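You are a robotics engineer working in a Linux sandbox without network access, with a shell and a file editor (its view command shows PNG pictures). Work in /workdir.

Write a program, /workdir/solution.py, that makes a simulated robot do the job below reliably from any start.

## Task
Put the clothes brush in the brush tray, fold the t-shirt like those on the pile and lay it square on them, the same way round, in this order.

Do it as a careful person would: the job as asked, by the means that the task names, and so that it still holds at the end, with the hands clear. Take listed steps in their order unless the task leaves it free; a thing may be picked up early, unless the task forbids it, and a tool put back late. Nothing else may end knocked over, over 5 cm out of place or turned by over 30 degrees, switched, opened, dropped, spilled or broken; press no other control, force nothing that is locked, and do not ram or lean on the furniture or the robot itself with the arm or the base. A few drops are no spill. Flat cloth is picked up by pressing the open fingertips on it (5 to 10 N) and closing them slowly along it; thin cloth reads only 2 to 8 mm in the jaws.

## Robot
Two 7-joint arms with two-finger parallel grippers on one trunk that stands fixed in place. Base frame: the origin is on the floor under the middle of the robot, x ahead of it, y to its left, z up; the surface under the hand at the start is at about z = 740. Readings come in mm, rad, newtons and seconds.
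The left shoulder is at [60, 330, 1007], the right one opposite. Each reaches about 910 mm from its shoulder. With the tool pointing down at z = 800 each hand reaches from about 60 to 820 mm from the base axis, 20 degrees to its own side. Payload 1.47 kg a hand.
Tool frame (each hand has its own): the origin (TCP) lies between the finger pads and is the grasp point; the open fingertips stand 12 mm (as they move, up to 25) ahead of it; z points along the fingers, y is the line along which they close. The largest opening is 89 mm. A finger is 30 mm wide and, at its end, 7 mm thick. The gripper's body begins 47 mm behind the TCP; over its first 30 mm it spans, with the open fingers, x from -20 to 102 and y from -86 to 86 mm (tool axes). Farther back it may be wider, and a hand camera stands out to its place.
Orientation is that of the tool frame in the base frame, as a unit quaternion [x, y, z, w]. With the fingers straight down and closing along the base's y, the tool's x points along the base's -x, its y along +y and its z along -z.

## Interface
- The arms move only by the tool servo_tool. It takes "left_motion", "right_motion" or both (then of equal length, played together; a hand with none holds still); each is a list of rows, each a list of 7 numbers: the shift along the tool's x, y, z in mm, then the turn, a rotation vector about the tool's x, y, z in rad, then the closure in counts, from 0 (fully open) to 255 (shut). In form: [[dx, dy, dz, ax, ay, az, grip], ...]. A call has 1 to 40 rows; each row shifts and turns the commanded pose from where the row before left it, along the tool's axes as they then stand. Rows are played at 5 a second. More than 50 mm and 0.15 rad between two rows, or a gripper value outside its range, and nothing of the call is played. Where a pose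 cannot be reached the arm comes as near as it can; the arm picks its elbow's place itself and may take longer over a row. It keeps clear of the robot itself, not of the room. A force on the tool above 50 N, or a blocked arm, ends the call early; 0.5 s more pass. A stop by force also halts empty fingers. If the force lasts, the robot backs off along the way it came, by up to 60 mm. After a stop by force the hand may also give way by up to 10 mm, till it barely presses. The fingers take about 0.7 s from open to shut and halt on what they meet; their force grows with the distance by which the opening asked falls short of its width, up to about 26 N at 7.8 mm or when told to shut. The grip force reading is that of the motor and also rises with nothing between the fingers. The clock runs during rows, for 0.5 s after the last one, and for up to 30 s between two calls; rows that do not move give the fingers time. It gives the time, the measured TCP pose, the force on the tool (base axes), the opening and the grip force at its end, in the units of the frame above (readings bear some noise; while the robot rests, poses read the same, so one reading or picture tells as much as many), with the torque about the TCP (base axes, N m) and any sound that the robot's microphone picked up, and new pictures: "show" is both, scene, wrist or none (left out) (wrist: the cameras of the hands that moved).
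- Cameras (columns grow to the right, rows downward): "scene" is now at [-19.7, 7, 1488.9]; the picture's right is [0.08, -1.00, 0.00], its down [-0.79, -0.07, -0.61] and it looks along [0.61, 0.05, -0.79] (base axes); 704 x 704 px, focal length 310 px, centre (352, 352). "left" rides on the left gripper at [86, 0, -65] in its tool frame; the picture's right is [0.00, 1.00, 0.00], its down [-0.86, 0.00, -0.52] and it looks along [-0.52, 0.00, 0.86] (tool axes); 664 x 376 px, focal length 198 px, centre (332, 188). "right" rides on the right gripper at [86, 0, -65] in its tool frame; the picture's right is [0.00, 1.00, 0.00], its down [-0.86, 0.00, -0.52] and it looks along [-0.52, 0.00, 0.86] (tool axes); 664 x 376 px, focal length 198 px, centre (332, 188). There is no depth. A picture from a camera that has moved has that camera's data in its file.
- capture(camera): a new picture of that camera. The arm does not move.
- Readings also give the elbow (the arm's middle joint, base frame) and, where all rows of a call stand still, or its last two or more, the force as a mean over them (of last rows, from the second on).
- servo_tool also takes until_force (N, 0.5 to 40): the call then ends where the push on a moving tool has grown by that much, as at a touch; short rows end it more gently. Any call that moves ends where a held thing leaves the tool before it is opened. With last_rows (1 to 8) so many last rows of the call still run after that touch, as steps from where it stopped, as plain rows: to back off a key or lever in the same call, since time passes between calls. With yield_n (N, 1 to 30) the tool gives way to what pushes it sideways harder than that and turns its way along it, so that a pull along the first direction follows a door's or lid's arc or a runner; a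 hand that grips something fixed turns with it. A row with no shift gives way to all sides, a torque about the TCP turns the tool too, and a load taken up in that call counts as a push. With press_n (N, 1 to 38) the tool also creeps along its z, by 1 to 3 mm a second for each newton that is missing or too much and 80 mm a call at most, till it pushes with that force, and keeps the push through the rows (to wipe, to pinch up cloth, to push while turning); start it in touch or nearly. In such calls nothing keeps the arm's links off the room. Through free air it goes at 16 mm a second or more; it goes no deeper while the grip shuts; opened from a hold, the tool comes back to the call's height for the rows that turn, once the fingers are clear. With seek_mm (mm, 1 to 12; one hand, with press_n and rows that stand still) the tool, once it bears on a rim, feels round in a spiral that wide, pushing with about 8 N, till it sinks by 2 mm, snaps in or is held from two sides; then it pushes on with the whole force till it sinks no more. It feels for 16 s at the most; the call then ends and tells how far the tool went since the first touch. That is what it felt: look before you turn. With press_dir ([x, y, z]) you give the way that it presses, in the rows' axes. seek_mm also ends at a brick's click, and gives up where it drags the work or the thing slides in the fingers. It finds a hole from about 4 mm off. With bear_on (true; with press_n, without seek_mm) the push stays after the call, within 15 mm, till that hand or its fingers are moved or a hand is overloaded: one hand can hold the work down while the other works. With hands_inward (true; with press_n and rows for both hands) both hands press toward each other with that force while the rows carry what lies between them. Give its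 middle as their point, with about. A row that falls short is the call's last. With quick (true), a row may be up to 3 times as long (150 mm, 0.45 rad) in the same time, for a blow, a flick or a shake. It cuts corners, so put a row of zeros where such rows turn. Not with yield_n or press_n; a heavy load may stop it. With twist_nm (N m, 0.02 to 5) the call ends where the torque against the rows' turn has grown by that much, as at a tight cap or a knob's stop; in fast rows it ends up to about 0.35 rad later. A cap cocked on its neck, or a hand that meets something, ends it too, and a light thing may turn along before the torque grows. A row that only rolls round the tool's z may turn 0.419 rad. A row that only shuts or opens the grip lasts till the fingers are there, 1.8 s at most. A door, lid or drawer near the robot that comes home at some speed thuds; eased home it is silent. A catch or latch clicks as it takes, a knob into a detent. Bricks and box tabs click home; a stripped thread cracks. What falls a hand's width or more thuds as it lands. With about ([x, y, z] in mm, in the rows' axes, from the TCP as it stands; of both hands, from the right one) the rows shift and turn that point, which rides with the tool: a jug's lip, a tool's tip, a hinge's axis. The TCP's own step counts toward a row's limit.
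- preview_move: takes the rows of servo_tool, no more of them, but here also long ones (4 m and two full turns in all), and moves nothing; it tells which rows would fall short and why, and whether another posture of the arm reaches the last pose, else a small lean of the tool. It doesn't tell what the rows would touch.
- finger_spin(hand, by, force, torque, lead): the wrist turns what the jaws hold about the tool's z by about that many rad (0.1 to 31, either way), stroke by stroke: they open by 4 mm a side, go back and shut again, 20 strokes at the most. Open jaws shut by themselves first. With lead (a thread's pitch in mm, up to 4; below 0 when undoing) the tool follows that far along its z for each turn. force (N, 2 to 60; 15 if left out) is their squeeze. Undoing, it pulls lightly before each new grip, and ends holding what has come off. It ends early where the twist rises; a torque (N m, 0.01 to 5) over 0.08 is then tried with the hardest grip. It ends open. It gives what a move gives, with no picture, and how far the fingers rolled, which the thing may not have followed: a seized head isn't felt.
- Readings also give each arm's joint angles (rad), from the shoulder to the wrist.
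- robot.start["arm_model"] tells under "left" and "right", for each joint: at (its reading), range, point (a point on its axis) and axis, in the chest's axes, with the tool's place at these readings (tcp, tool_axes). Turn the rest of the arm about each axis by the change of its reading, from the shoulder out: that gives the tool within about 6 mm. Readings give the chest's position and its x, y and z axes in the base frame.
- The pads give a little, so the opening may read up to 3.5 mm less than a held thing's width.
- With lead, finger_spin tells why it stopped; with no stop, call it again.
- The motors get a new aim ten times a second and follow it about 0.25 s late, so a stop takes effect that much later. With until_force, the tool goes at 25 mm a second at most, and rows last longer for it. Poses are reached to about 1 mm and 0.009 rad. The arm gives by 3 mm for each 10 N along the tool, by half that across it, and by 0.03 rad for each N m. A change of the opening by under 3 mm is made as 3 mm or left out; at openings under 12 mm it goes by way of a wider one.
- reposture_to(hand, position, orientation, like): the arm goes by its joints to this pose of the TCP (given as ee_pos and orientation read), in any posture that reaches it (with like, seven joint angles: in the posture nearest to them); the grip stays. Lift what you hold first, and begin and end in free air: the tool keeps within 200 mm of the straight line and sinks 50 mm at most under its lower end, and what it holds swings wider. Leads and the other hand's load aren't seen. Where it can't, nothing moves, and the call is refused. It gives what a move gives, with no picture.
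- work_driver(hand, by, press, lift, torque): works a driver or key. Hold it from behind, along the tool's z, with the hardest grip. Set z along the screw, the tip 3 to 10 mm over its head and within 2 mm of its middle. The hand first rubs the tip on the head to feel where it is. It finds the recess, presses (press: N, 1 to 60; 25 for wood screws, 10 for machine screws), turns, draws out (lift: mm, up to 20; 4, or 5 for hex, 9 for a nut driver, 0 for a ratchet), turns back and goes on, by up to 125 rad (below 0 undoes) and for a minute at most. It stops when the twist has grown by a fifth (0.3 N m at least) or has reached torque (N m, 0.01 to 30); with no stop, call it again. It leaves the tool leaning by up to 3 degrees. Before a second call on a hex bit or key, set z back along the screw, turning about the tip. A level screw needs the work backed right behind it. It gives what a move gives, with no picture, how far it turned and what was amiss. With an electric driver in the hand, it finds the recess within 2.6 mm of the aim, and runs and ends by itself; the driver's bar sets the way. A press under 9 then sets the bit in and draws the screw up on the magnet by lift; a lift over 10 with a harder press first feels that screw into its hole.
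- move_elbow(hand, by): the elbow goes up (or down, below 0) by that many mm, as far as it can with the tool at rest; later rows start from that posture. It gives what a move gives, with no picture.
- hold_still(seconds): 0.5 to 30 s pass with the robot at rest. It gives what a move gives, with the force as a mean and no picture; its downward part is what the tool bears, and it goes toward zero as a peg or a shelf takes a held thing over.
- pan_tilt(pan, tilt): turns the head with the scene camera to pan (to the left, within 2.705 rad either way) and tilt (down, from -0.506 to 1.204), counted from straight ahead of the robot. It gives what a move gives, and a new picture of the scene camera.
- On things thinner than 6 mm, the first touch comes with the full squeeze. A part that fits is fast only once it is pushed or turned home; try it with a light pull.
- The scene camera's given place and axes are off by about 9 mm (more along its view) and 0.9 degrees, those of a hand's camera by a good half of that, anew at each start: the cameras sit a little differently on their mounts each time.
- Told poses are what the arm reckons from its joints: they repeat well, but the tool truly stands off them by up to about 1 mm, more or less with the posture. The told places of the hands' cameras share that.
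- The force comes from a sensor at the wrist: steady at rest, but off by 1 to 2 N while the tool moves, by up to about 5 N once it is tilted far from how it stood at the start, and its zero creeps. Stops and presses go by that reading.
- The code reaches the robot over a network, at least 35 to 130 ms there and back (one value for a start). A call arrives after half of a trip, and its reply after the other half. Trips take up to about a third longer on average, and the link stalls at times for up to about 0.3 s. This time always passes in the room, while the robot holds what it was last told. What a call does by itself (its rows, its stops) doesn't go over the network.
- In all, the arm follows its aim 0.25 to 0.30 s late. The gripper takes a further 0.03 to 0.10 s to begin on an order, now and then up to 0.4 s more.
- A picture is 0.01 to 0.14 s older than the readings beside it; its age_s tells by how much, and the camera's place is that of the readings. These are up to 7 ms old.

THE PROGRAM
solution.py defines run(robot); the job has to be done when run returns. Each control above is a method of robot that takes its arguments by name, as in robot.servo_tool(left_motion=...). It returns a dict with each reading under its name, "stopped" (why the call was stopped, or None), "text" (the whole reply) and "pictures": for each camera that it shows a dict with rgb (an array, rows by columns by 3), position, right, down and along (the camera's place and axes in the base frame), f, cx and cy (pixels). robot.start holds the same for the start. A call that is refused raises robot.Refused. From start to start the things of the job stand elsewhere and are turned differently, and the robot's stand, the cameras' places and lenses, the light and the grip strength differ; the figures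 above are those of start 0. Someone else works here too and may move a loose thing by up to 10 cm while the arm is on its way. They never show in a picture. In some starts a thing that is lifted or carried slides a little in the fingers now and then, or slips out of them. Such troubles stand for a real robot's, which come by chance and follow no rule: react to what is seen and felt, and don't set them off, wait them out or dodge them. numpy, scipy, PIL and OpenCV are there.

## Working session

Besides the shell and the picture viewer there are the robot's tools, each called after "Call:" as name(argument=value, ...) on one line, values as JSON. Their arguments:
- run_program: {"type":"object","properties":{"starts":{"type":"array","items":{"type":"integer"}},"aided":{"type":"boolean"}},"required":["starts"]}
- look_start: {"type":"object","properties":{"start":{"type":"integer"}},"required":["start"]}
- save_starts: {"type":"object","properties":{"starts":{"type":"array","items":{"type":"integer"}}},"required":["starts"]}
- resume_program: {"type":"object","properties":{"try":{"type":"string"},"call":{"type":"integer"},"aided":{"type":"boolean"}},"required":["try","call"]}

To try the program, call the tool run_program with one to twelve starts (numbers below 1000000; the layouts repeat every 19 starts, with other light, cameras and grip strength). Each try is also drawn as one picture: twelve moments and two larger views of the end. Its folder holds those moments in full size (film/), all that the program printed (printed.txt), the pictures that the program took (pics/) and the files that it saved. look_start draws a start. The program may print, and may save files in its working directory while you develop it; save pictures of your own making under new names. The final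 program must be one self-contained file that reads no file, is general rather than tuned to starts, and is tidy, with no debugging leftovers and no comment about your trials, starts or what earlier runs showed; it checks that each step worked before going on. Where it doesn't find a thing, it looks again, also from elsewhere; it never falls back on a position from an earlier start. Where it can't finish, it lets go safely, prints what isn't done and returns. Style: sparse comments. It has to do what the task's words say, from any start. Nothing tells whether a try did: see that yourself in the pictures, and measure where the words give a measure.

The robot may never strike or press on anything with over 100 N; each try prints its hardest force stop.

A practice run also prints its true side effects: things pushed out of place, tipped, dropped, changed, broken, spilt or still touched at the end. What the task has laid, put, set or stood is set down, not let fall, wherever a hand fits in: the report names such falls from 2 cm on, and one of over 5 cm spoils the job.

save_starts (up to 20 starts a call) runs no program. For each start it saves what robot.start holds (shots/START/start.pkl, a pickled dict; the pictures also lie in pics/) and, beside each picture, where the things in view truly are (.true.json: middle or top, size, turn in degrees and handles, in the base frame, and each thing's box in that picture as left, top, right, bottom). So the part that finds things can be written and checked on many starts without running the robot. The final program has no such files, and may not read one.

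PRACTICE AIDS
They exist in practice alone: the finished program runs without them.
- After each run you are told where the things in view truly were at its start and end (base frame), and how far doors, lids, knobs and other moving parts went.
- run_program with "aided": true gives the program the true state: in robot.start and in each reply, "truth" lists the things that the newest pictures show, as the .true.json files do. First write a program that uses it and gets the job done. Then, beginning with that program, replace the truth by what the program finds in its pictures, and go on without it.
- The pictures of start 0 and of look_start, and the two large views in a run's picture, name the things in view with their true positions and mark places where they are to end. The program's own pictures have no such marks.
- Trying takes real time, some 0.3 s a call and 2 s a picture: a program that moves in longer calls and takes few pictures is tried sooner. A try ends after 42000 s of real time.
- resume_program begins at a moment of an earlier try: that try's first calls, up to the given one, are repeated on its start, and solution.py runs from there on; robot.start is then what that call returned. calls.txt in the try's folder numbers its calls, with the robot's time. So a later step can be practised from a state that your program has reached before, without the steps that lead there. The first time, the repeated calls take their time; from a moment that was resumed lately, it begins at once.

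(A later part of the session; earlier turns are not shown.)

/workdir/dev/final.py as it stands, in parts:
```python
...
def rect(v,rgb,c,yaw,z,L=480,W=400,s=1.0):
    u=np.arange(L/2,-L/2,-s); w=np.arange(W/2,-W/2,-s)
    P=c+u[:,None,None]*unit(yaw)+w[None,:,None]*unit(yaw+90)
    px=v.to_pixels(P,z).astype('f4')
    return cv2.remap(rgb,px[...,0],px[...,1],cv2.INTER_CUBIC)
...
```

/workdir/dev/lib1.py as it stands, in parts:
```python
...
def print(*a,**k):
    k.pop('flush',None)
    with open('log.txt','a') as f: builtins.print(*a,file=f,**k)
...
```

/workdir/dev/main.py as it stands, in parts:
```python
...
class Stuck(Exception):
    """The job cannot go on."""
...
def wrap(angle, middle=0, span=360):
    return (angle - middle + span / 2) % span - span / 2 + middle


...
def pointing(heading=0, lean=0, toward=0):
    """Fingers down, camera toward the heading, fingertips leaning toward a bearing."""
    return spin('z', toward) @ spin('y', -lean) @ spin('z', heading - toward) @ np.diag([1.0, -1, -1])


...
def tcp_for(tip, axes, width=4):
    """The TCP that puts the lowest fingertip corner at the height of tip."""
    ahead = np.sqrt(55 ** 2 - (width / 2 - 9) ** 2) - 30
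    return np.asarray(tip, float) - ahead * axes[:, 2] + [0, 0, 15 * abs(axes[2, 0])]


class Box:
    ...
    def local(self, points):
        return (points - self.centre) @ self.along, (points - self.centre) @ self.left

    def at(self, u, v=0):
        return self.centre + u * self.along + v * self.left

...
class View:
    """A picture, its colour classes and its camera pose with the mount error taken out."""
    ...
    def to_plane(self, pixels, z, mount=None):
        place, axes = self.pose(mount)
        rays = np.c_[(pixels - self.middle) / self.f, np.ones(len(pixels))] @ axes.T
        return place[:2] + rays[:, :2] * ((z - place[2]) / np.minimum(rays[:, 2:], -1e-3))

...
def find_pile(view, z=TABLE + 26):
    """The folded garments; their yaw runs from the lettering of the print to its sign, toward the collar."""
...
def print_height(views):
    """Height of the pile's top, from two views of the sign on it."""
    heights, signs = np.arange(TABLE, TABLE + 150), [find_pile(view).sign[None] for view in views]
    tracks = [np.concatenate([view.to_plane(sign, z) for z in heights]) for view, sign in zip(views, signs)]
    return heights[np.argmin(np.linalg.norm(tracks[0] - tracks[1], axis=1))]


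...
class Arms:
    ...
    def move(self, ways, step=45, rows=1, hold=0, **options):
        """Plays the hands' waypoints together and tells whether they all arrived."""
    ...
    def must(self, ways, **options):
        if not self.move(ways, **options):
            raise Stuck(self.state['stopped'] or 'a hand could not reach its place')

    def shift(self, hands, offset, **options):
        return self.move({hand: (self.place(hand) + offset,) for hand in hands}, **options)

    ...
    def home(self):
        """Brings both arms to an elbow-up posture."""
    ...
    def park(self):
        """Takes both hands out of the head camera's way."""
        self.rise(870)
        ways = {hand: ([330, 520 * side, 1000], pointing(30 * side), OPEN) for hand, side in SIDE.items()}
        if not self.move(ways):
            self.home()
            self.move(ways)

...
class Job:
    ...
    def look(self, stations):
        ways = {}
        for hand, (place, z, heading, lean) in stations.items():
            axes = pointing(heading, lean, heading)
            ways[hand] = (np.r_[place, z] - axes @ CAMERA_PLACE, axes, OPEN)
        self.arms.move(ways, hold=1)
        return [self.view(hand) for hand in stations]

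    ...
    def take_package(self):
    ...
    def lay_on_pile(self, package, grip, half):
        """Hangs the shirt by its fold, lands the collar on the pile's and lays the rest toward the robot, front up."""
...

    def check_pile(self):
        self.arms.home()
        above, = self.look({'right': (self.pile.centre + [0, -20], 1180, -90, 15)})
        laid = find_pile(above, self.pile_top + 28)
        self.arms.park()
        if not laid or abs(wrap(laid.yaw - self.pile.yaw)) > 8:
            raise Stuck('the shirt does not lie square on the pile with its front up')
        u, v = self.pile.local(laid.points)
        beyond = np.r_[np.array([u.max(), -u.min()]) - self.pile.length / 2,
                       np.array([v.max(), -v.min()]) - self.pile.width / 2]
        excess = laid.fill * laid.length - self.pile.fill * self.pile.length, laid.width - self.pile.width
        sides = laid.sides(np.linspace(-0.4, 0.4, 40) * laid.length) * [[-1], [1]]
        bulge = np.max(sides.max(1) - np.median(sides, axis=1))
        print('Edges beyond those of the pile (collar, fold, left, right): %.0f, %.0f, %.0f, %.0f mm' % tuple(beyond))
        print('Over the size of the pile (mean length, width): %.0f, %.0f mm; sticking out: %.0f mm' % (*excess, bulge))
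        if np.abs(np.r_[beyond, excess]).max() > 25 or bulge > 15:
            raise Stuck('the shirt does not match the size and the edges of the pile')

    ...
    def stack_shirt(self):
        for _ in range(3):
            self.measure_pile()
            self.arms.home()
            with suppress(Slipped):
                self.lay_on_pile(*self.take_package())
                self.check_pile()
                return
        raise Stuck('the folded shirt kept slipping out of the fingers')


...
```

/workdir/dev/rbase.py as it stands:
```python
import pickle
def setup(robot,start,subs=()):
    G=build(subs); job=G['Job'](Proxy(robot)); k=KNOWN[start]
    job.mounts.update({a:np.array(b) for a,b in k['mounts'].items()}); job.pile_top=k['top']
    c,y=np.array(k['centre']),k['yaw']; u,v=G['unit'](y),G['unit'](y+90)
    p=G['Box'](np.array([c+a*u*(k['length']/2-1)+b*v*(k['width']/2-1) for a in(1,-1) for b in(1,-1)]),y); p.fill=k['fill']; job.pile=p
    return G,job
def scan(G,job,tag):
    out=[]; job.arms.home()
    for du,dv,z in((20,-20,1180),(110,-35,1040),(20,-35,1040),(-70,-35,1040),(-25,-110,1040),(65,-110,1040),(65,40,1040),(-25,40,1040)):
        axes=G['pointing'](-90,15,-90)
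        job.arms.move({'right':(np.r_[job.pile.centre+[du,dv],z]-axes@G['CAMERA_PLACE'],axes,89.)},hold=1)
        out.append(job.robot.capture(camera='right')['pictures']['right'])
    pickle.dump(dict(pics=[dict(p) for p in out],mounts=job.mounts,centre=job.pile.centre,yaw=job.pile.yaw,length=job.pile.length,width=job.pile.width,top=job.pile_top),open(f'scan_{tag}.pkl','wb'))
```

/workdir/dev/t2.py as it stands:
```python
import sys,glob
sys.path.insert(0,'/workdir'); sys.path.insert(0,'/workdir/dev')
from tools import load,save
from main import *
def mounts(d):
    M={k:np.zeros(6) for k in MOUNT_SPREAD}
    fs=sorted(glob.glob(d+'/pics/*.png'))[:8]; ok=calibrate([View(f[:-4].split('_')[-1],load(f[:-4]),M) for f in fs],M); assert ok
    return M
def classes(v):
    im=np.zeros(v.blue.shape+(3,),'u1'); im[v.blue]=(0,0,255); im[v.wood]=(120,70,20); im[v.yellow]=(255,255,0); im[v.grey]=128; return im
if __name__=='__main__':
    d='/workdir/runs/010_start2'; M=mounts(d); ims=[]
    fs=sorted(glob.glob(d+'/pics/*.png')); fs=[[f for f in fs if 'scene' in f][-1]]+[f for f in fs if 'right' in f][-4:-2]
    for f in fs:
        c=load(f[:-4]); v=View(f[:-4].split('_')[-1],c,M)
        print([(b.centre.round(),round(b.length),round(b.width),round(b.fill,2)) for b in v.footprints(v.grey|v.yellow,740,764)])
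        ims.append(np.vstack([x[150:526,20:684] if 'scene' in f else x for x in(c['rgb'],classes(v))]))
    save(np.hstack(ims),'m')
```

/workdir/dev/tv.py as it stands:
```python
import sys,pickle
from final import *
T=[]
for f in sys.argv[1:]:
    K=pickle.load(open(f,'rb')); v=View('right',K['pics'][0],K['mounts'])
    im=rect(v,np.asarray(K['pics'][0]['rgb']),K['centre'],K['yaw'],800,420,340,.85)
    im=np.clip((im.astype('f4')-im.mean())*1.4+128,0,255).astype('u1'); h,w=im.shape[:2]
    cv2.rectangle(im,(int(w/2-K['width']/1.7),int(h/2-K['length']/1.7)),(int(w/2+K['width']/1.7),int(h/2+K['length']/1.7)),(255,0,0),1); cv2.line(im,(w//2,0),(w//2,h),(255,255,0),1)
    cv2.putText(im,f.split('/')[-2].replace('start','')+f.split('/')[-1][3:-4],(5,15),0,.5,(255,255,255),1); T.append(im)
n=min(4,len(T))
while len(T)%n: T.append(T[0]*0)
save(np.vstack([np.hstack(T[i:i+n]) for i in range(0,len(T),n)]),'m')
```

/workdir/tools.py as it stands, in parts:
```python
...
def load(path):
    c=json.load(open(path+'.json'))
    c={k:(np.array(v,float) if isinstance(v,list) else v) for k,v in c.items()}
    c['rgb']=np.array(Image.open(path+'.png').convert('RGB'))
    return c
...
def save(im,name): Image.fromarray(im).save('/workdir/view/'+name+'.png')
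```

Call:
resume_program(try="023_start243", call=172, aided=false)

```text
start 243: the program ran to its end; ended at 375 s after 22 calls; force stops 0; side effects: none; picture: runs/025_start243/film.png
truly, at the start (base frame, mm): clothes brush middle [480.0, 621.0, 756.0], turned -11.0 degrees; brush tray top [695.0, -362.0, 744.0], turned -77.0 degrees; blue t-shirt middle [565.0, 170.0, 742.0], its own corners (two of the hem, then the upper outer ends) [[198.0, -79.0, 742.0], [198.0, 419.0, 742.0], [748.0, 532.0, 741.0], [747.0, -192.0, 741.0]], the middle of its top edge [878.0, 170.0, 742.0], 100% lying open; folded blue t-shirt middle [391.0, -322.0, 769.0], turned -89.0 degrees; folded blue t-shirt middle [397.0, -318.0, 749.0], turned -91.0 degrees
truly, at the end (base frame, mm): clothes brush middle [697.0, -365.0, 760.0], turned -77.0 degrees; brush tray top [695.0, -362.0, 744.0], turned -77.0 degrees; blue t-shirt middle [374.0, -324.0, 794.0], its own corners (two of the hem, then the upper outer ends) [[491.0, -259.0, 786.0], [501.0, -398.0, 788.0], [441.0, -288.0, 790.0], [471.0, -333.0, 799.0]], the middle of its top edge [567.0, -329.0, 781.0], 29% lying open; folded blue t-shirt middle [391.0, -322.0, 769.0], turned -89.0 degrees; folded blue t-shirt middle [397.0, -318.0, 749.0], turned -91.0 degrees
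```

```bash
cd /workdir/dev; d=$(ls -d ../runs/* | tail -1); echo $d; grep -A2 'drag' $d/log.txt | grep -v '^--' | cut -c1-130 | sed 's/ q=.*//' | grep -v look; python tv.py $d/top_*.pkl
```

```text
../runs/025_start243
#5 [52s clk 351.1] servo_tool  drag<_run_code<_run_module_as_main 
    right p=[507.2, -234.8, 829.1] F=[0.5, -0.4, 0.2] w=49.7
#6 [107s clk 352.7] servo_tool  drag<_run_code<_run_module_as_main 
    right p=[507.3, -234.8, 826.2] F=[0.2, -0.3, 0.6] w=49.7
#7 [168s clk 354.3] servo_tool  drag<_run_code<_run_module_as_main 
    right p=[507.0, -219.8, 823.0] F=[0.4, -0.9, 0.3] w=49.7
#8 [204s clk 355.4] servo_tool  drag<_run_code<_run_module_as_main 
    right p=[506.1, -219.8, 883.5] F=[0.3, -0.4, 0.1] w=49.7
#11 [234s clk 359.7] servo_tool  drag<_run_code<_run_module_as_main 
    right p=[506.8, -236.7, 830.1] F=[0.2, -0.2, 1.0] w=49.7
#12 [321s clk 361.3] servo_tool  drag<_run_code<_run_module_as_main 
    right p=[506.5, -236.9, 822.6] F=[0.1, 0.0, 0.3] w=49.7
#13 [431s clk 362.9] servo_tool  drag<_run_code<_run_module_as_main 
    right p=[506.3, -221.7, 815.6] F=[0.3, -1.0, 0.9] w=49.7
#14 [500s clk 364.0] servo_tool  drag<_run_code<_run_module_as_main 
    right p=[506.4, -221.8, 875.7] F=[0.3, -0.3, 0.1] w=49.7
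#17 [554s clk 368.5] servo_tool  drag<_run_code<_run_module_as_main 
    right p=[510.0, -416.0, 829.7] F=[0.6, -0.3, 0.2] w=49.7
#18 [647s clk 370.1] servo_tool  drag<_run_code<_run_module_as_main 
    right p=[509.2, -415.8, 827.3] F=[0.2, -0.1, 0.2] w=49.7
#19 [734s clk 371.8] servo_tool  drag<_run_code<_run_module_as_main 
    right p=[509.8, -430.9, 824.9] F=[0.2, 0.0, 0.3] w=49.7
#20 [777s clk 372.8] servo_tool  drag<_run_code<_run_module_as_main 
    right p=[509.7, -430.0, 885.7] F=[-0.1, -0.1, 0.2] w=49.7
```

View /workdir/view/m.png

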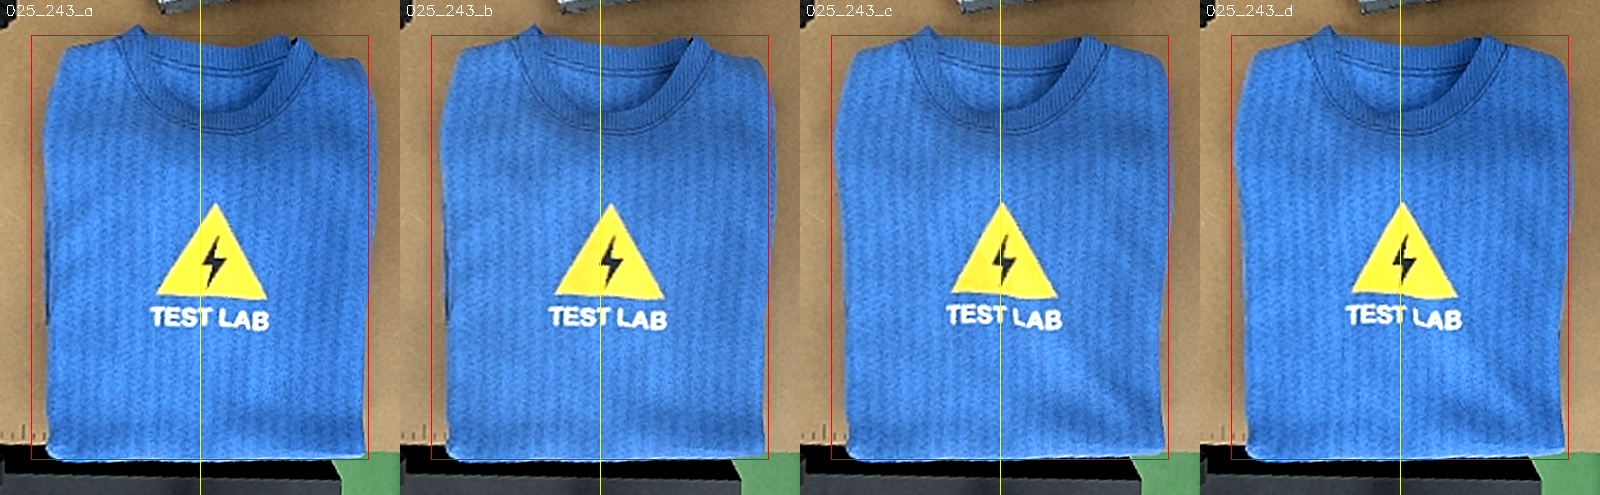

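```bash
cd /workdir/dev; cat > b14.py <<'E'
from final import *
import pickle
from multiprocessing import Pool
def one(d):
    M=mounts(d); fs=sorted(glob.glob(d+'/pics/*right.png'))[1:]
    cands=[f for f in fs if load(f[:-4])['position'][2]>1170 and load(f[:-4])['position'][1]<-200]
    f=cands[-2]; above=View('right',load(f[:-4]),M); sc=[g for g in sorted(glob.glob(d+'/pics/*scene.png')) if g<f][-1]
    top=print_height([above,View('scene',load(sc[:-4]),M)])
    return d.split('start')[1],dict(mounts=M,before=load(f[:-4]),after=load(cands[-1][:-4]),top=top)
if __name__=='__main__':
    with Pool(2) as p: pickle.dump(dict(p.map(one,sorted(glob.glob('/workdir/runs/02[123]_start*')))),open('ends.pkl','wb'))
E
time OMP_NUM_THREADS=1 python b14.py
cat > b15.py <<'E'
from final import *
import pickle
E=pickle.load(open('ends.pkl','rb')); T=[]; np.set_printoptions(precision=0,suppress=True,linewidth=200,floatmode='fixed')
for s,e in E.items():
    v0,v1=View('right',e['before'],e['mounts']),View('right',e['after'],e['mounts']); top=e['top']
    p=find_pile(v0,top-5); l=find_pile(v1,top+28)
    sv=p.local(v1.to_plane(l.sign[None],top+38))[1][0]; pv=p.local(v0.to_plane(p.sign[None],top))[1][0]
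    u,v=p.local(l.points); ed=np.array([(v[abs(u-k)<4].max(),-v[abs(u-k)<4].min()) for k in(150,135,110,70,0,-70,-140)])
    print(s,'top %.0f W/2 %.0f sign %3.0f (pile %2.0f)'%(top,p.width/2,sv,pv),'L',ed[:,0],'R',ed[:,1])
    if s in('225','231','212','233','240','243','242','246'):
        im=rect(v1,e['after']['rgb'],p.centre,p.yaw,top+28,420,340,.85); im=np.clip((im.astype('f4')-im.mean())*1.4+128,0,255).astype('u1'); h,w=im.shape[:2]
        cv2.rectangle(im,(int(w/2-p.width/1.7),int(h/2-p.length/1.7)),(int(w/2+p.width/1.7),int(h/2+p.length/1.7)),(255,0,0),1); cv2.line(im,(w//2,0),(w//2,h),(255,255,0),1)
        cv2.putText(im,s,(5,15),0,.5,(255,255,255),1); T.append(im)
save(np.vstack([np.hstack(T[i:i+4]) for i in range(0,len(T),4)]),'m')
E
python b15.py
```

```text
212 top 771 W/2 143 sign  -1 (pile -0) L [135. 139. 142. 146. 145. 139. 136.] R [135. 137. 137. 136. 141. 136. 134.]
213 top 771 W/2 142 sign  -7 (pile -0) L [119. 125. 127. 129. 133. 133. 129.] R [137. 139. 143. 147. 143. 141. 137.]
214 top 771 W/2 142 sign  -4 (pile -2) L [125. 127. 133. 136. 132. 129. 130.] R [139. 145. 145. 140. 136. 137. 134.]
215 top 772 W/2 142 sign -12 (pile -1) L [113. 123. 125. 128. 128. 130. 125.] R [138. 137. 141. 146. 140. 137. 135.]
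216 top 771 W/2 143 sign  -4 (pile -0) L [124. 126. 131. 135. 137. 136. 133.] R [138. 144. 145. 143. 140. 139. 135.]
217 top 770 W/2 143 sign  -6 (pile -2) L [129. 133. 135. 142. 137. 132. 127.] R [127. 129. 133. 140. 135. 134. 135.]
218 top 771 W/2 142 sign -13 (pile -1) L [111. 125. 128. 126. 130. 127. 129.] R [143. 147. 149. 150. 142. 139. 133.]
219 top 771 W/2 144 sign -14 (pile  0) L [115. 125. 130. 138. 138. 128. 129.] R [140. 145. 149. 152. 148. 143. 141.]
220 top 771 W/2 143 sign  -8 (pile -0) L [104. 127. 129. 128. 133. 135. 132.] R [138. 141. 145. 146. 143. 141. 138.]
221 top 771 W/2 143 sign -14 (pile -1) L [109. 123. 126. 133. 136. 129. 129.] R [141. 143. 146. 150. 144. 141. 138.]
222 top 771 W/2 143 sign   1 (pile -1) L [132. 134. 136. 139. 136. 135. 134.] R [132. 136. 140. 141. 140. 135. 134.]
223 top 772 W/2 142 sign  -9 (pile -1) L [114. 124. 126. 131. 133. 132. 130.] R [130. 132. 132. 133. 135. 132. 132.]
224 top 771 W/2 142 sign  -9 (pile -0) L [121. 126. 128. 129. 125. 124. 129.] R [137. 140. 144. 145. 142. 138. 135.]
225 top 769 W/2 143 sign -13 (pile -1) L [123. 126. 144. 149. 142. 135. 130.] R [141. 146. 148. 149. 144. 139. 134.]
226 top 773 W/2 142 sign   0 (pile -0) L [127. 129. 134. 137. 140. 133. 134.] R [119. 129. 130. 132. 136. 133. 134.]
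227 top 772 W/2 143 sign -11 (pile -1) L [115. 125. 128. 132. 133. 130. 132.] R [144. 149. 150. 149. 142. 135. 132.]
228 top 770 W/2 142 sign  -5 (pile -1) L [119. 125. 127. 130. 131. 131. 132.] R [137. 141. 141. 146. 141. 139. 136.]
229 top 771 W/2 142 sign  -8 (pile -1) L [119. 125. 127. 138. 137. 129. 128.] R [135. 137. 141. 138. 134. 133. 134.]
230 top 770 W/2 144 sign -10 (pile -1) L [116. 125. 128. 138. 137. 131. 130.] R [127. 142. 137. 143. 141. 138. 134.]
231 top 771 W/2 143 sign  -4 (pile -1) L [130. 132. 137. 147. 143. 132. 130.] R [128. 130. 130. 131. 139. 140. 138.]
232 top 772 W/2 141 sign -12 (pile -1) L [122. 126. 128. 136. 136. 130. 128.] R [134. 136. 138. 140. 138. 134. 138.]
233 top 772 W/2 143 sign  -2 (pile -0) L [124. 126. 131. 135. 132. 132. 133.] R [132. 136. 138. 149. 146. 135. 133.]
234 top 772 W/2 142 sign  -6 (pile -1) L [125. 129. 134. 135. 130. 130. 132.] R [133. 137. 134. 141. 140. 138. 133.]
235 top 772 W/2 142 sign   2 (pile -1) L [133. 137. 138. 141. 140. 132. 128.] R [129. 135. 136. 137. 140. 134. 139.]
236 top 770 W/2 143 sign   2 (pile -1) L [138. 138. 139. 139. 141. 136. 133.] R [134. 132. 131. 131. 137. 136. 135.]
237 top 769 W/2 143 sign  -2 (pile -1) L [121. 125. 130. 132. 135. 137. 138.] R [135. 141. 143. 146. 137. 134. 132.]
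238 top 771 W/2 143 sign -11 (pile -0) L [113. 125. 127. 128. 127. 130. 132.] R [136. 141. 145. 146. 143. 140. 135.]
239 top 770 W/2 143 sign  -7 (pile -1) L [117. 127. 127. 128. 129. 133. 134.] R [140. 143. 143. 144. 145. 138. 134.]
240 top 772 W/2 143 sign -15 (pile -0) L [116. 124. 127. 141. 139. 128. 130.] R [138. 144. 146. 147. 141. 138. 134.]
241 top 771 W/2 143 sign  -7 (pile -0) L [128. 131. 133. 138. 140. 132. 131.] R [138. 137. 137. 136. 140. 137. 135.]
242 top 770 W/2 144 sign -12 (pile  0) L [118. 126. 131. 137. 136. 135. 133.] R [140. 140. 141. 147. 150. 143. 139.]
243 top 772 W/2 143 sign  -8 (pile -0) L [114. 126. 127. 128. 131. 126. 129.] R [140. 140. 139. 137. 139. 136. 135.]
244 top 771 W/2 143 sign  -8 (pile -1) L [120. 124. 131. 134. 131. 128. 128.] R [136. 142. 141. 136. 137. 134. 133.]
245 top 771 W/2 143 sign  -8 (pile -1) L [121. 124. 130. 135. 134. 132. 133.] R [141. 145. 144. 145. 144. 139. 137.]
246 top 772 W/2 143 sign -14 (pile -1) L [110. 125. 128. 132. 133. 127. 132.] R [146. 149. 150. 147. 142. 137. 128.]
247 top 773 W/2 142 sign  -5 (pile -0) L [122. 124. 126. 129. 133. 136. 130.] R [133. 134. 132. 137. 135. 136. 136.]
real	0m30.271s
user	0m49.702s
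sys	0m1.698s
```

View /workdir/view/m.png

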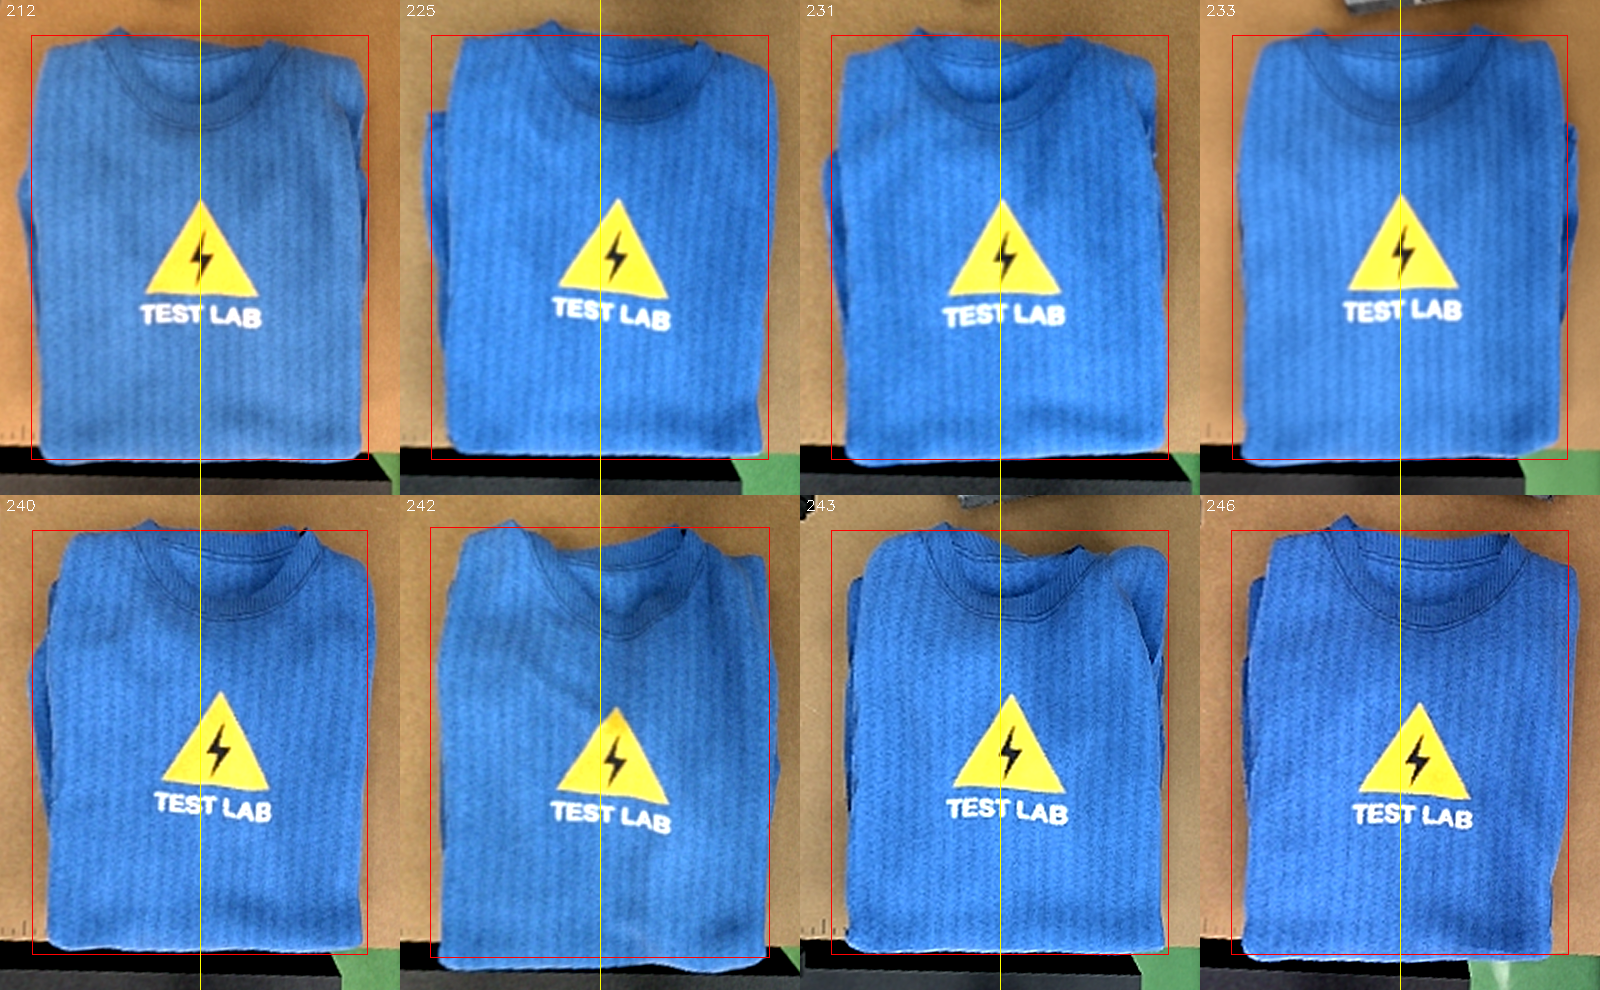

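```bash
cd /workdir/dev; python - <<'E'
s=open('main.py').read()
a=s[s.index("    def check_pile(self):"):s.index("        u, v = self.pile.local(laid.points)\n")]
b='''    def laid_shirt(self):
        above, = self.look({'right': (self.pile.centre + [0, -20], 1180, -90, 15)})
        laid = find_pile(above, self.pile_top + 28)
        if not laid or abs(wrap(laid.yaw - self.pile.yaw)) > 12:
            raise Stuck('the shirt does not lie on the pile with its front up, the same way round')
        return laid

    def smooth_shoulders(self):
        """Strokes each shoulder out to the pile's edge, which centres the collar and draws pleats flat."""
        arms, pile, todo = self.arms, self.pile, [1, -1]
        axes, edge = pointing(pile.yaw - 90), pile.width / 2 - 9
        while todo:
            u, v = pile.local(self.laid_shirt().points)
            gaps = {side: edge - np.max(side * v[u > pile.length / 2 - 34], initial=0) for side in todo}
            side = max(todo, key=gaps.get)
            if gaps[side] < 4:
                return
            todo.remove(side)
            gap = min(gaps[side], 22)
            spot = pile.at(pile.length / 2 - 45, side * (edge - gap - 28))
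            arms.must({'right': [(tcp_for([*spot, self.pile_top + z], axes, 12), axes, 12) for z in (80, 20)]})
            arms.move({'right': (None,)}, rows=4, press_n=4)
            arms.shift(['right'], np.r_[side * gap * pile.left, 0], rows=4, press_n=3)
            arms.shift(['right'], [0, 0, 60])

    def check_pile(self):
        laid = self.laid_shirt()
        self.arms.park()
'''
s=s.replace(a,b)
s=s.replace("""        if np.abs(np.r_[beyond, excess]).max() > 25 or bulge > 15:
""","""        if np.abs(np.r_[beyond, excess]).max() > 25 or bulge > 15 or abs(wrap(laid.yaw - self.pile.yaw)) > 8:
""")
s=s.replace("""                self.lay_on_pile(*self.take_package())
                self.check_pile()
""","""                self.lay_on_pile(*self.take_package())
                self.arms.home()
                self.smooth_shoulders()
                self.check_pile()
""")
open('main.py','w').write(s)
E
cat > r3.py <<'E'
def run(robot):
    G,job=setup(robot,243); job.arms.home(); n=[0]; view=job.view
    def spy(camera):
        p=job.robot.capture(camera=camera)['pictures'][camera]; n[0]+=1
        pickle.dump(dict(pics=[dict(p)],mounts=job.mounts,centre=job.pile.centre,yaw=job.pile.yaw,length=job.pile.length,width=job.pile.width,top=job.pile_top),open(f'top_{n[0]}.pkl','wb'))
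        return G['View'](camera,p,job.mounts)
    job.view=spy
    job.smooth_shoulders(); job.check_pile(); scan(G,job,'b')
E
python mkr.py r3.py 023 243
```

```text
{243: (772.0, [388.0, -323.0])}
```

Call:
resume_program(try="023_start243", call=172, aided=false)

```text
start 243: the program ran to its end; ended at 380 s after 31 calls; force stops 0; side effects: none; picture: runs/026_start243/film.png
truly, at the start (base frame, mm): clothes brush middle [480.0, 621.0, 756.0], turned -11.0 degrees; brush tray top [695.0, -362.0, 744.0], turned -77.0 degrees; blue t-shirt middle [565.0, 170.0, 742.0], its own corners (two of the hem, then the upper outer ends) [[198.0, -79.0, 742.0], [198.0, 419.0, 742.0], [748.0, 532.0, 741.0], [747.0, -192.0, 741.0]], the middle of its top edge [878.0, 170.0, 742.0], 100% lying open; folded blue t-shirt middle [391.0, -322.0, 769.0], turned -89.0 degrees; folded blue t-shirt middle [397.0, -318.0, 749.0], turned -91.0 degrees
truly, at the end (base frame, mm): clothes brush middle [697.0, -365.0, 760.0], turned -77.0 degrees; brush tray top [695.0, -362.0, 744.0], turned -77.0 degrees; blue t-shirt middle [374.0, -325.0, 794.0], its own corners (two of the hem, then the upper outer ends) [[490.0, -262.0, 789.0], [501.0, -398.0, 788.0], [440.0, -288.0, 791.0], [471.0, -334.0, 799.0]], the middle of its top edge [566.0, -328.0, 781.0], 29% lying open; folded blue t-shirt middle [391.0, -322.0, 769.0], turned -89.0 degrees; folded blue t-shirt middle [397.0, -318.0, 749.0], turned -91.0 degrees; brush tray middle [695.0, -362.0, 752.0], turned -77.0 degrees
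Edges beyond those of the pile (collar, fold, left, right): 7, 6, -6, 4 mm
Over the size of the pile (mean length, width): 9, -0 mm; sticking out: 7 mm
```

```bash
cd /workdir/dev; d=$(ls -d ../runs/* | tail -1); echo $d; grep -A1 'servo_tool  smooth' $d/log.txt | grep -v '^--' | cut -c1-130 | sed 's/ q=.*//;s/<_run.*//'; python hm.py ../runs/024_start243/scan_a.pkl $d/scan_b.pkl; cp ../view/m.png ../view/h.png; python tv.py $d/top_*.pkl
```

```text
../runs/026_start243
#5 [128s clk 351.9] servo_tool  smooth_shoulders
    right p=[522.0, -229.0, 817.3] F=[0.3, -0.1, 0.0] w=12.2
#6 [237s clk 353.4] servo_tool  smooth_shoulders
    right p=[521.9, -228.7, 811.4] F=[0.1, -0.4, 0.8] w=12.2
#7 [335s clk 354.8] servo_tool  smooth_shoulders
    right p=[521.1, -215.3, 809.5] F=[-0.2, -1.3, 1.8] w=12.2
#8 [401s clk 355.8] servo_tool  smooth_shoulders
    right p=[521.0, -215.5, 868.1] F=[0.3, -0.1, -0.2] w=12.2
243_a height over 780: p5 6 med 25 p95 40 p99.5 43 sd 10.6
243_b height over 780: p5 6 med 25 p95 38 p99.5 43 sd 10.2
```

View /workdir/view/m.png

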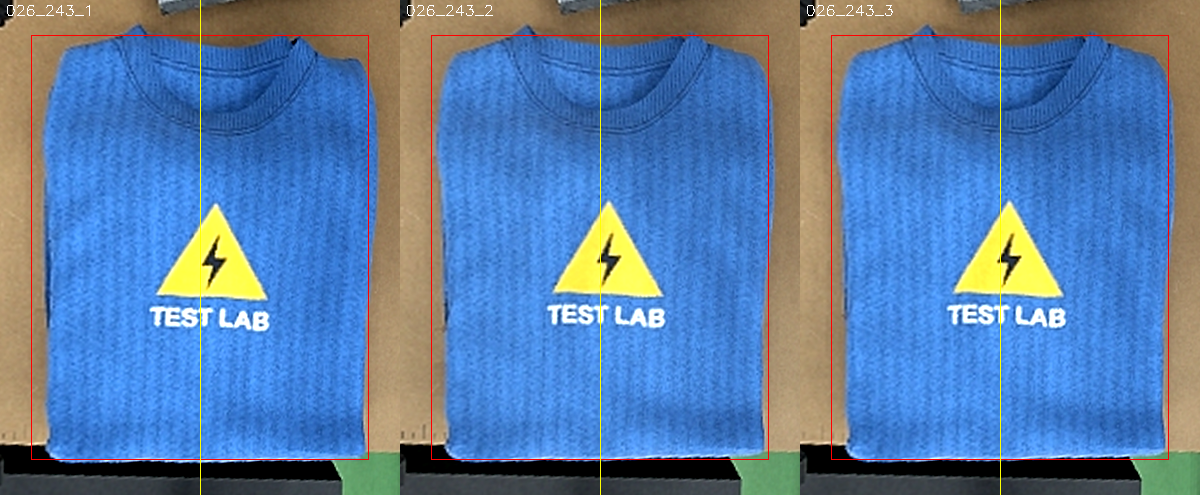

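View /workdir/view/h.png

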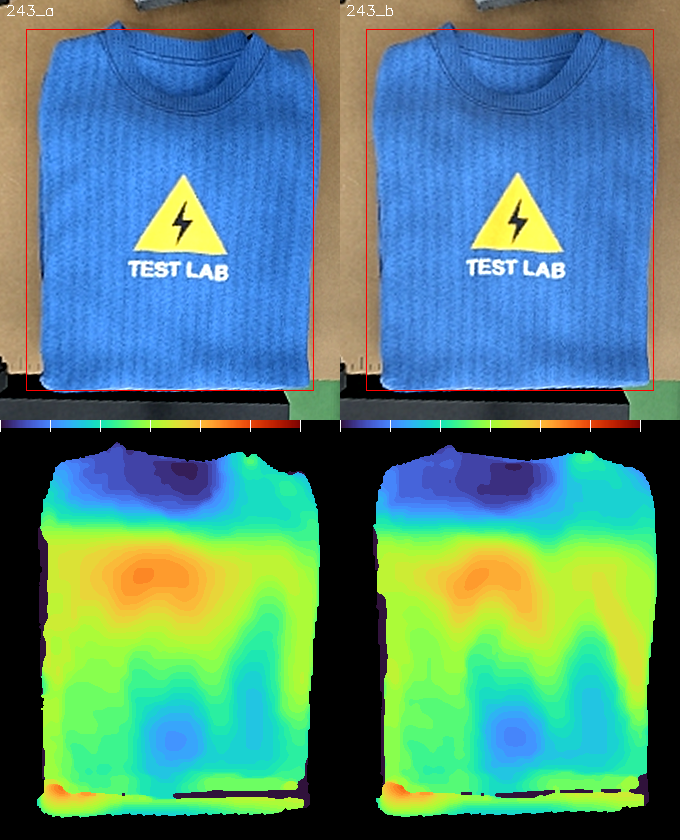

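```bash
cd /workdir; cp dev/main.py solution.py; cp dev/main.py dev/main027.py; python -c "import solution"; diff dev/main023.py solution.py; md5sum solution.py
```

```text
317,318c317,318
<     heights = np.arange(TABLE, TABLE + 150)
<     tracks = [np.concatenate([v.to_plane(find_pile(v).sign[None], z) for z in heights]) for v in views]
---
>     heights, signs = np.arange(TABLE, TABLE + 150), [find_pile(view).sign[None] for view in views]
>     tracks = [np.concatenate([view.to_plane(sign, z) for z in heights]) for view, sign in zip(views, signs)]
844,845c844
<     def check_pile(self):
<         self.arms.home()
---
>     def laid_shirt(self):
847a847,870
>         if not laid or abs(wrap(laid.yaw - self.pile.yaw)) > 12:
>             raise Stuck('the shirt does not lie on the pile with its front up, the same way round')
>         return laid
> 
>     def smooth_shoulders(self):
>         """Strokes each shoulder out to the pile's edge, which centres the collar and draws pleats flat."""
>         arms, pile, todo = self.arms, self.pile, [1, -1]
>         axes, edge = pointing(pile.yaw - 90), pile.width / 2 - 9
>         while todo:
>             u, v = pile.local(self.laid_shirt().points)
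>             gaps = {side: edge - np.max(side * v[u > pile.length / 2 - 34], initial=0) for side in todo}
>             side = max(todo, key=gaps.get)
>             if gaps[side] < 4:
>                 return
>             todo.remove(side)
>             gap = min(gaps[side], 22)
>             spot = pile.at(pile.length / 2 - 45, side * (edge - gap - 28))
>             arms.must({'right': [(tcp_for([*spot, self.pile_top + z], axes, 12), axes, 12) for z in (80, 20)]})
>             arms.move({'right': (None,)}, rows=4, press_n=4)
>             arms.shift(['right'], np.r_[side * gap * pile.left, 0], rows=4, press_n=3)
>             arms.shift(['right'], [0, 0, 60])
> 
>     def check_pile(self):
>         laid = self.laid_shirt()
849,850d871
<         if not laid or abs(wrap(laid.yaw - self.pile.yaw)) > 8:
<             raise Stuck('the shirt does not lie square on the pile with its front up')
859c880
<         if np.abs(np.r_[beyond, excess]).max() > 25 or bulge > 15:
---
>         if np.abs(np.r_[beyond, excess]).max() > 25 or bulge > 15 or abs(wrap(laid.yaw - self.pile.yaw)) > 8:
872a894,895
>                 self.arms.home()
>                 self.smooth_shoulders()
87203967b0c6ea3e9c421765ae625bea  solution.py
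```

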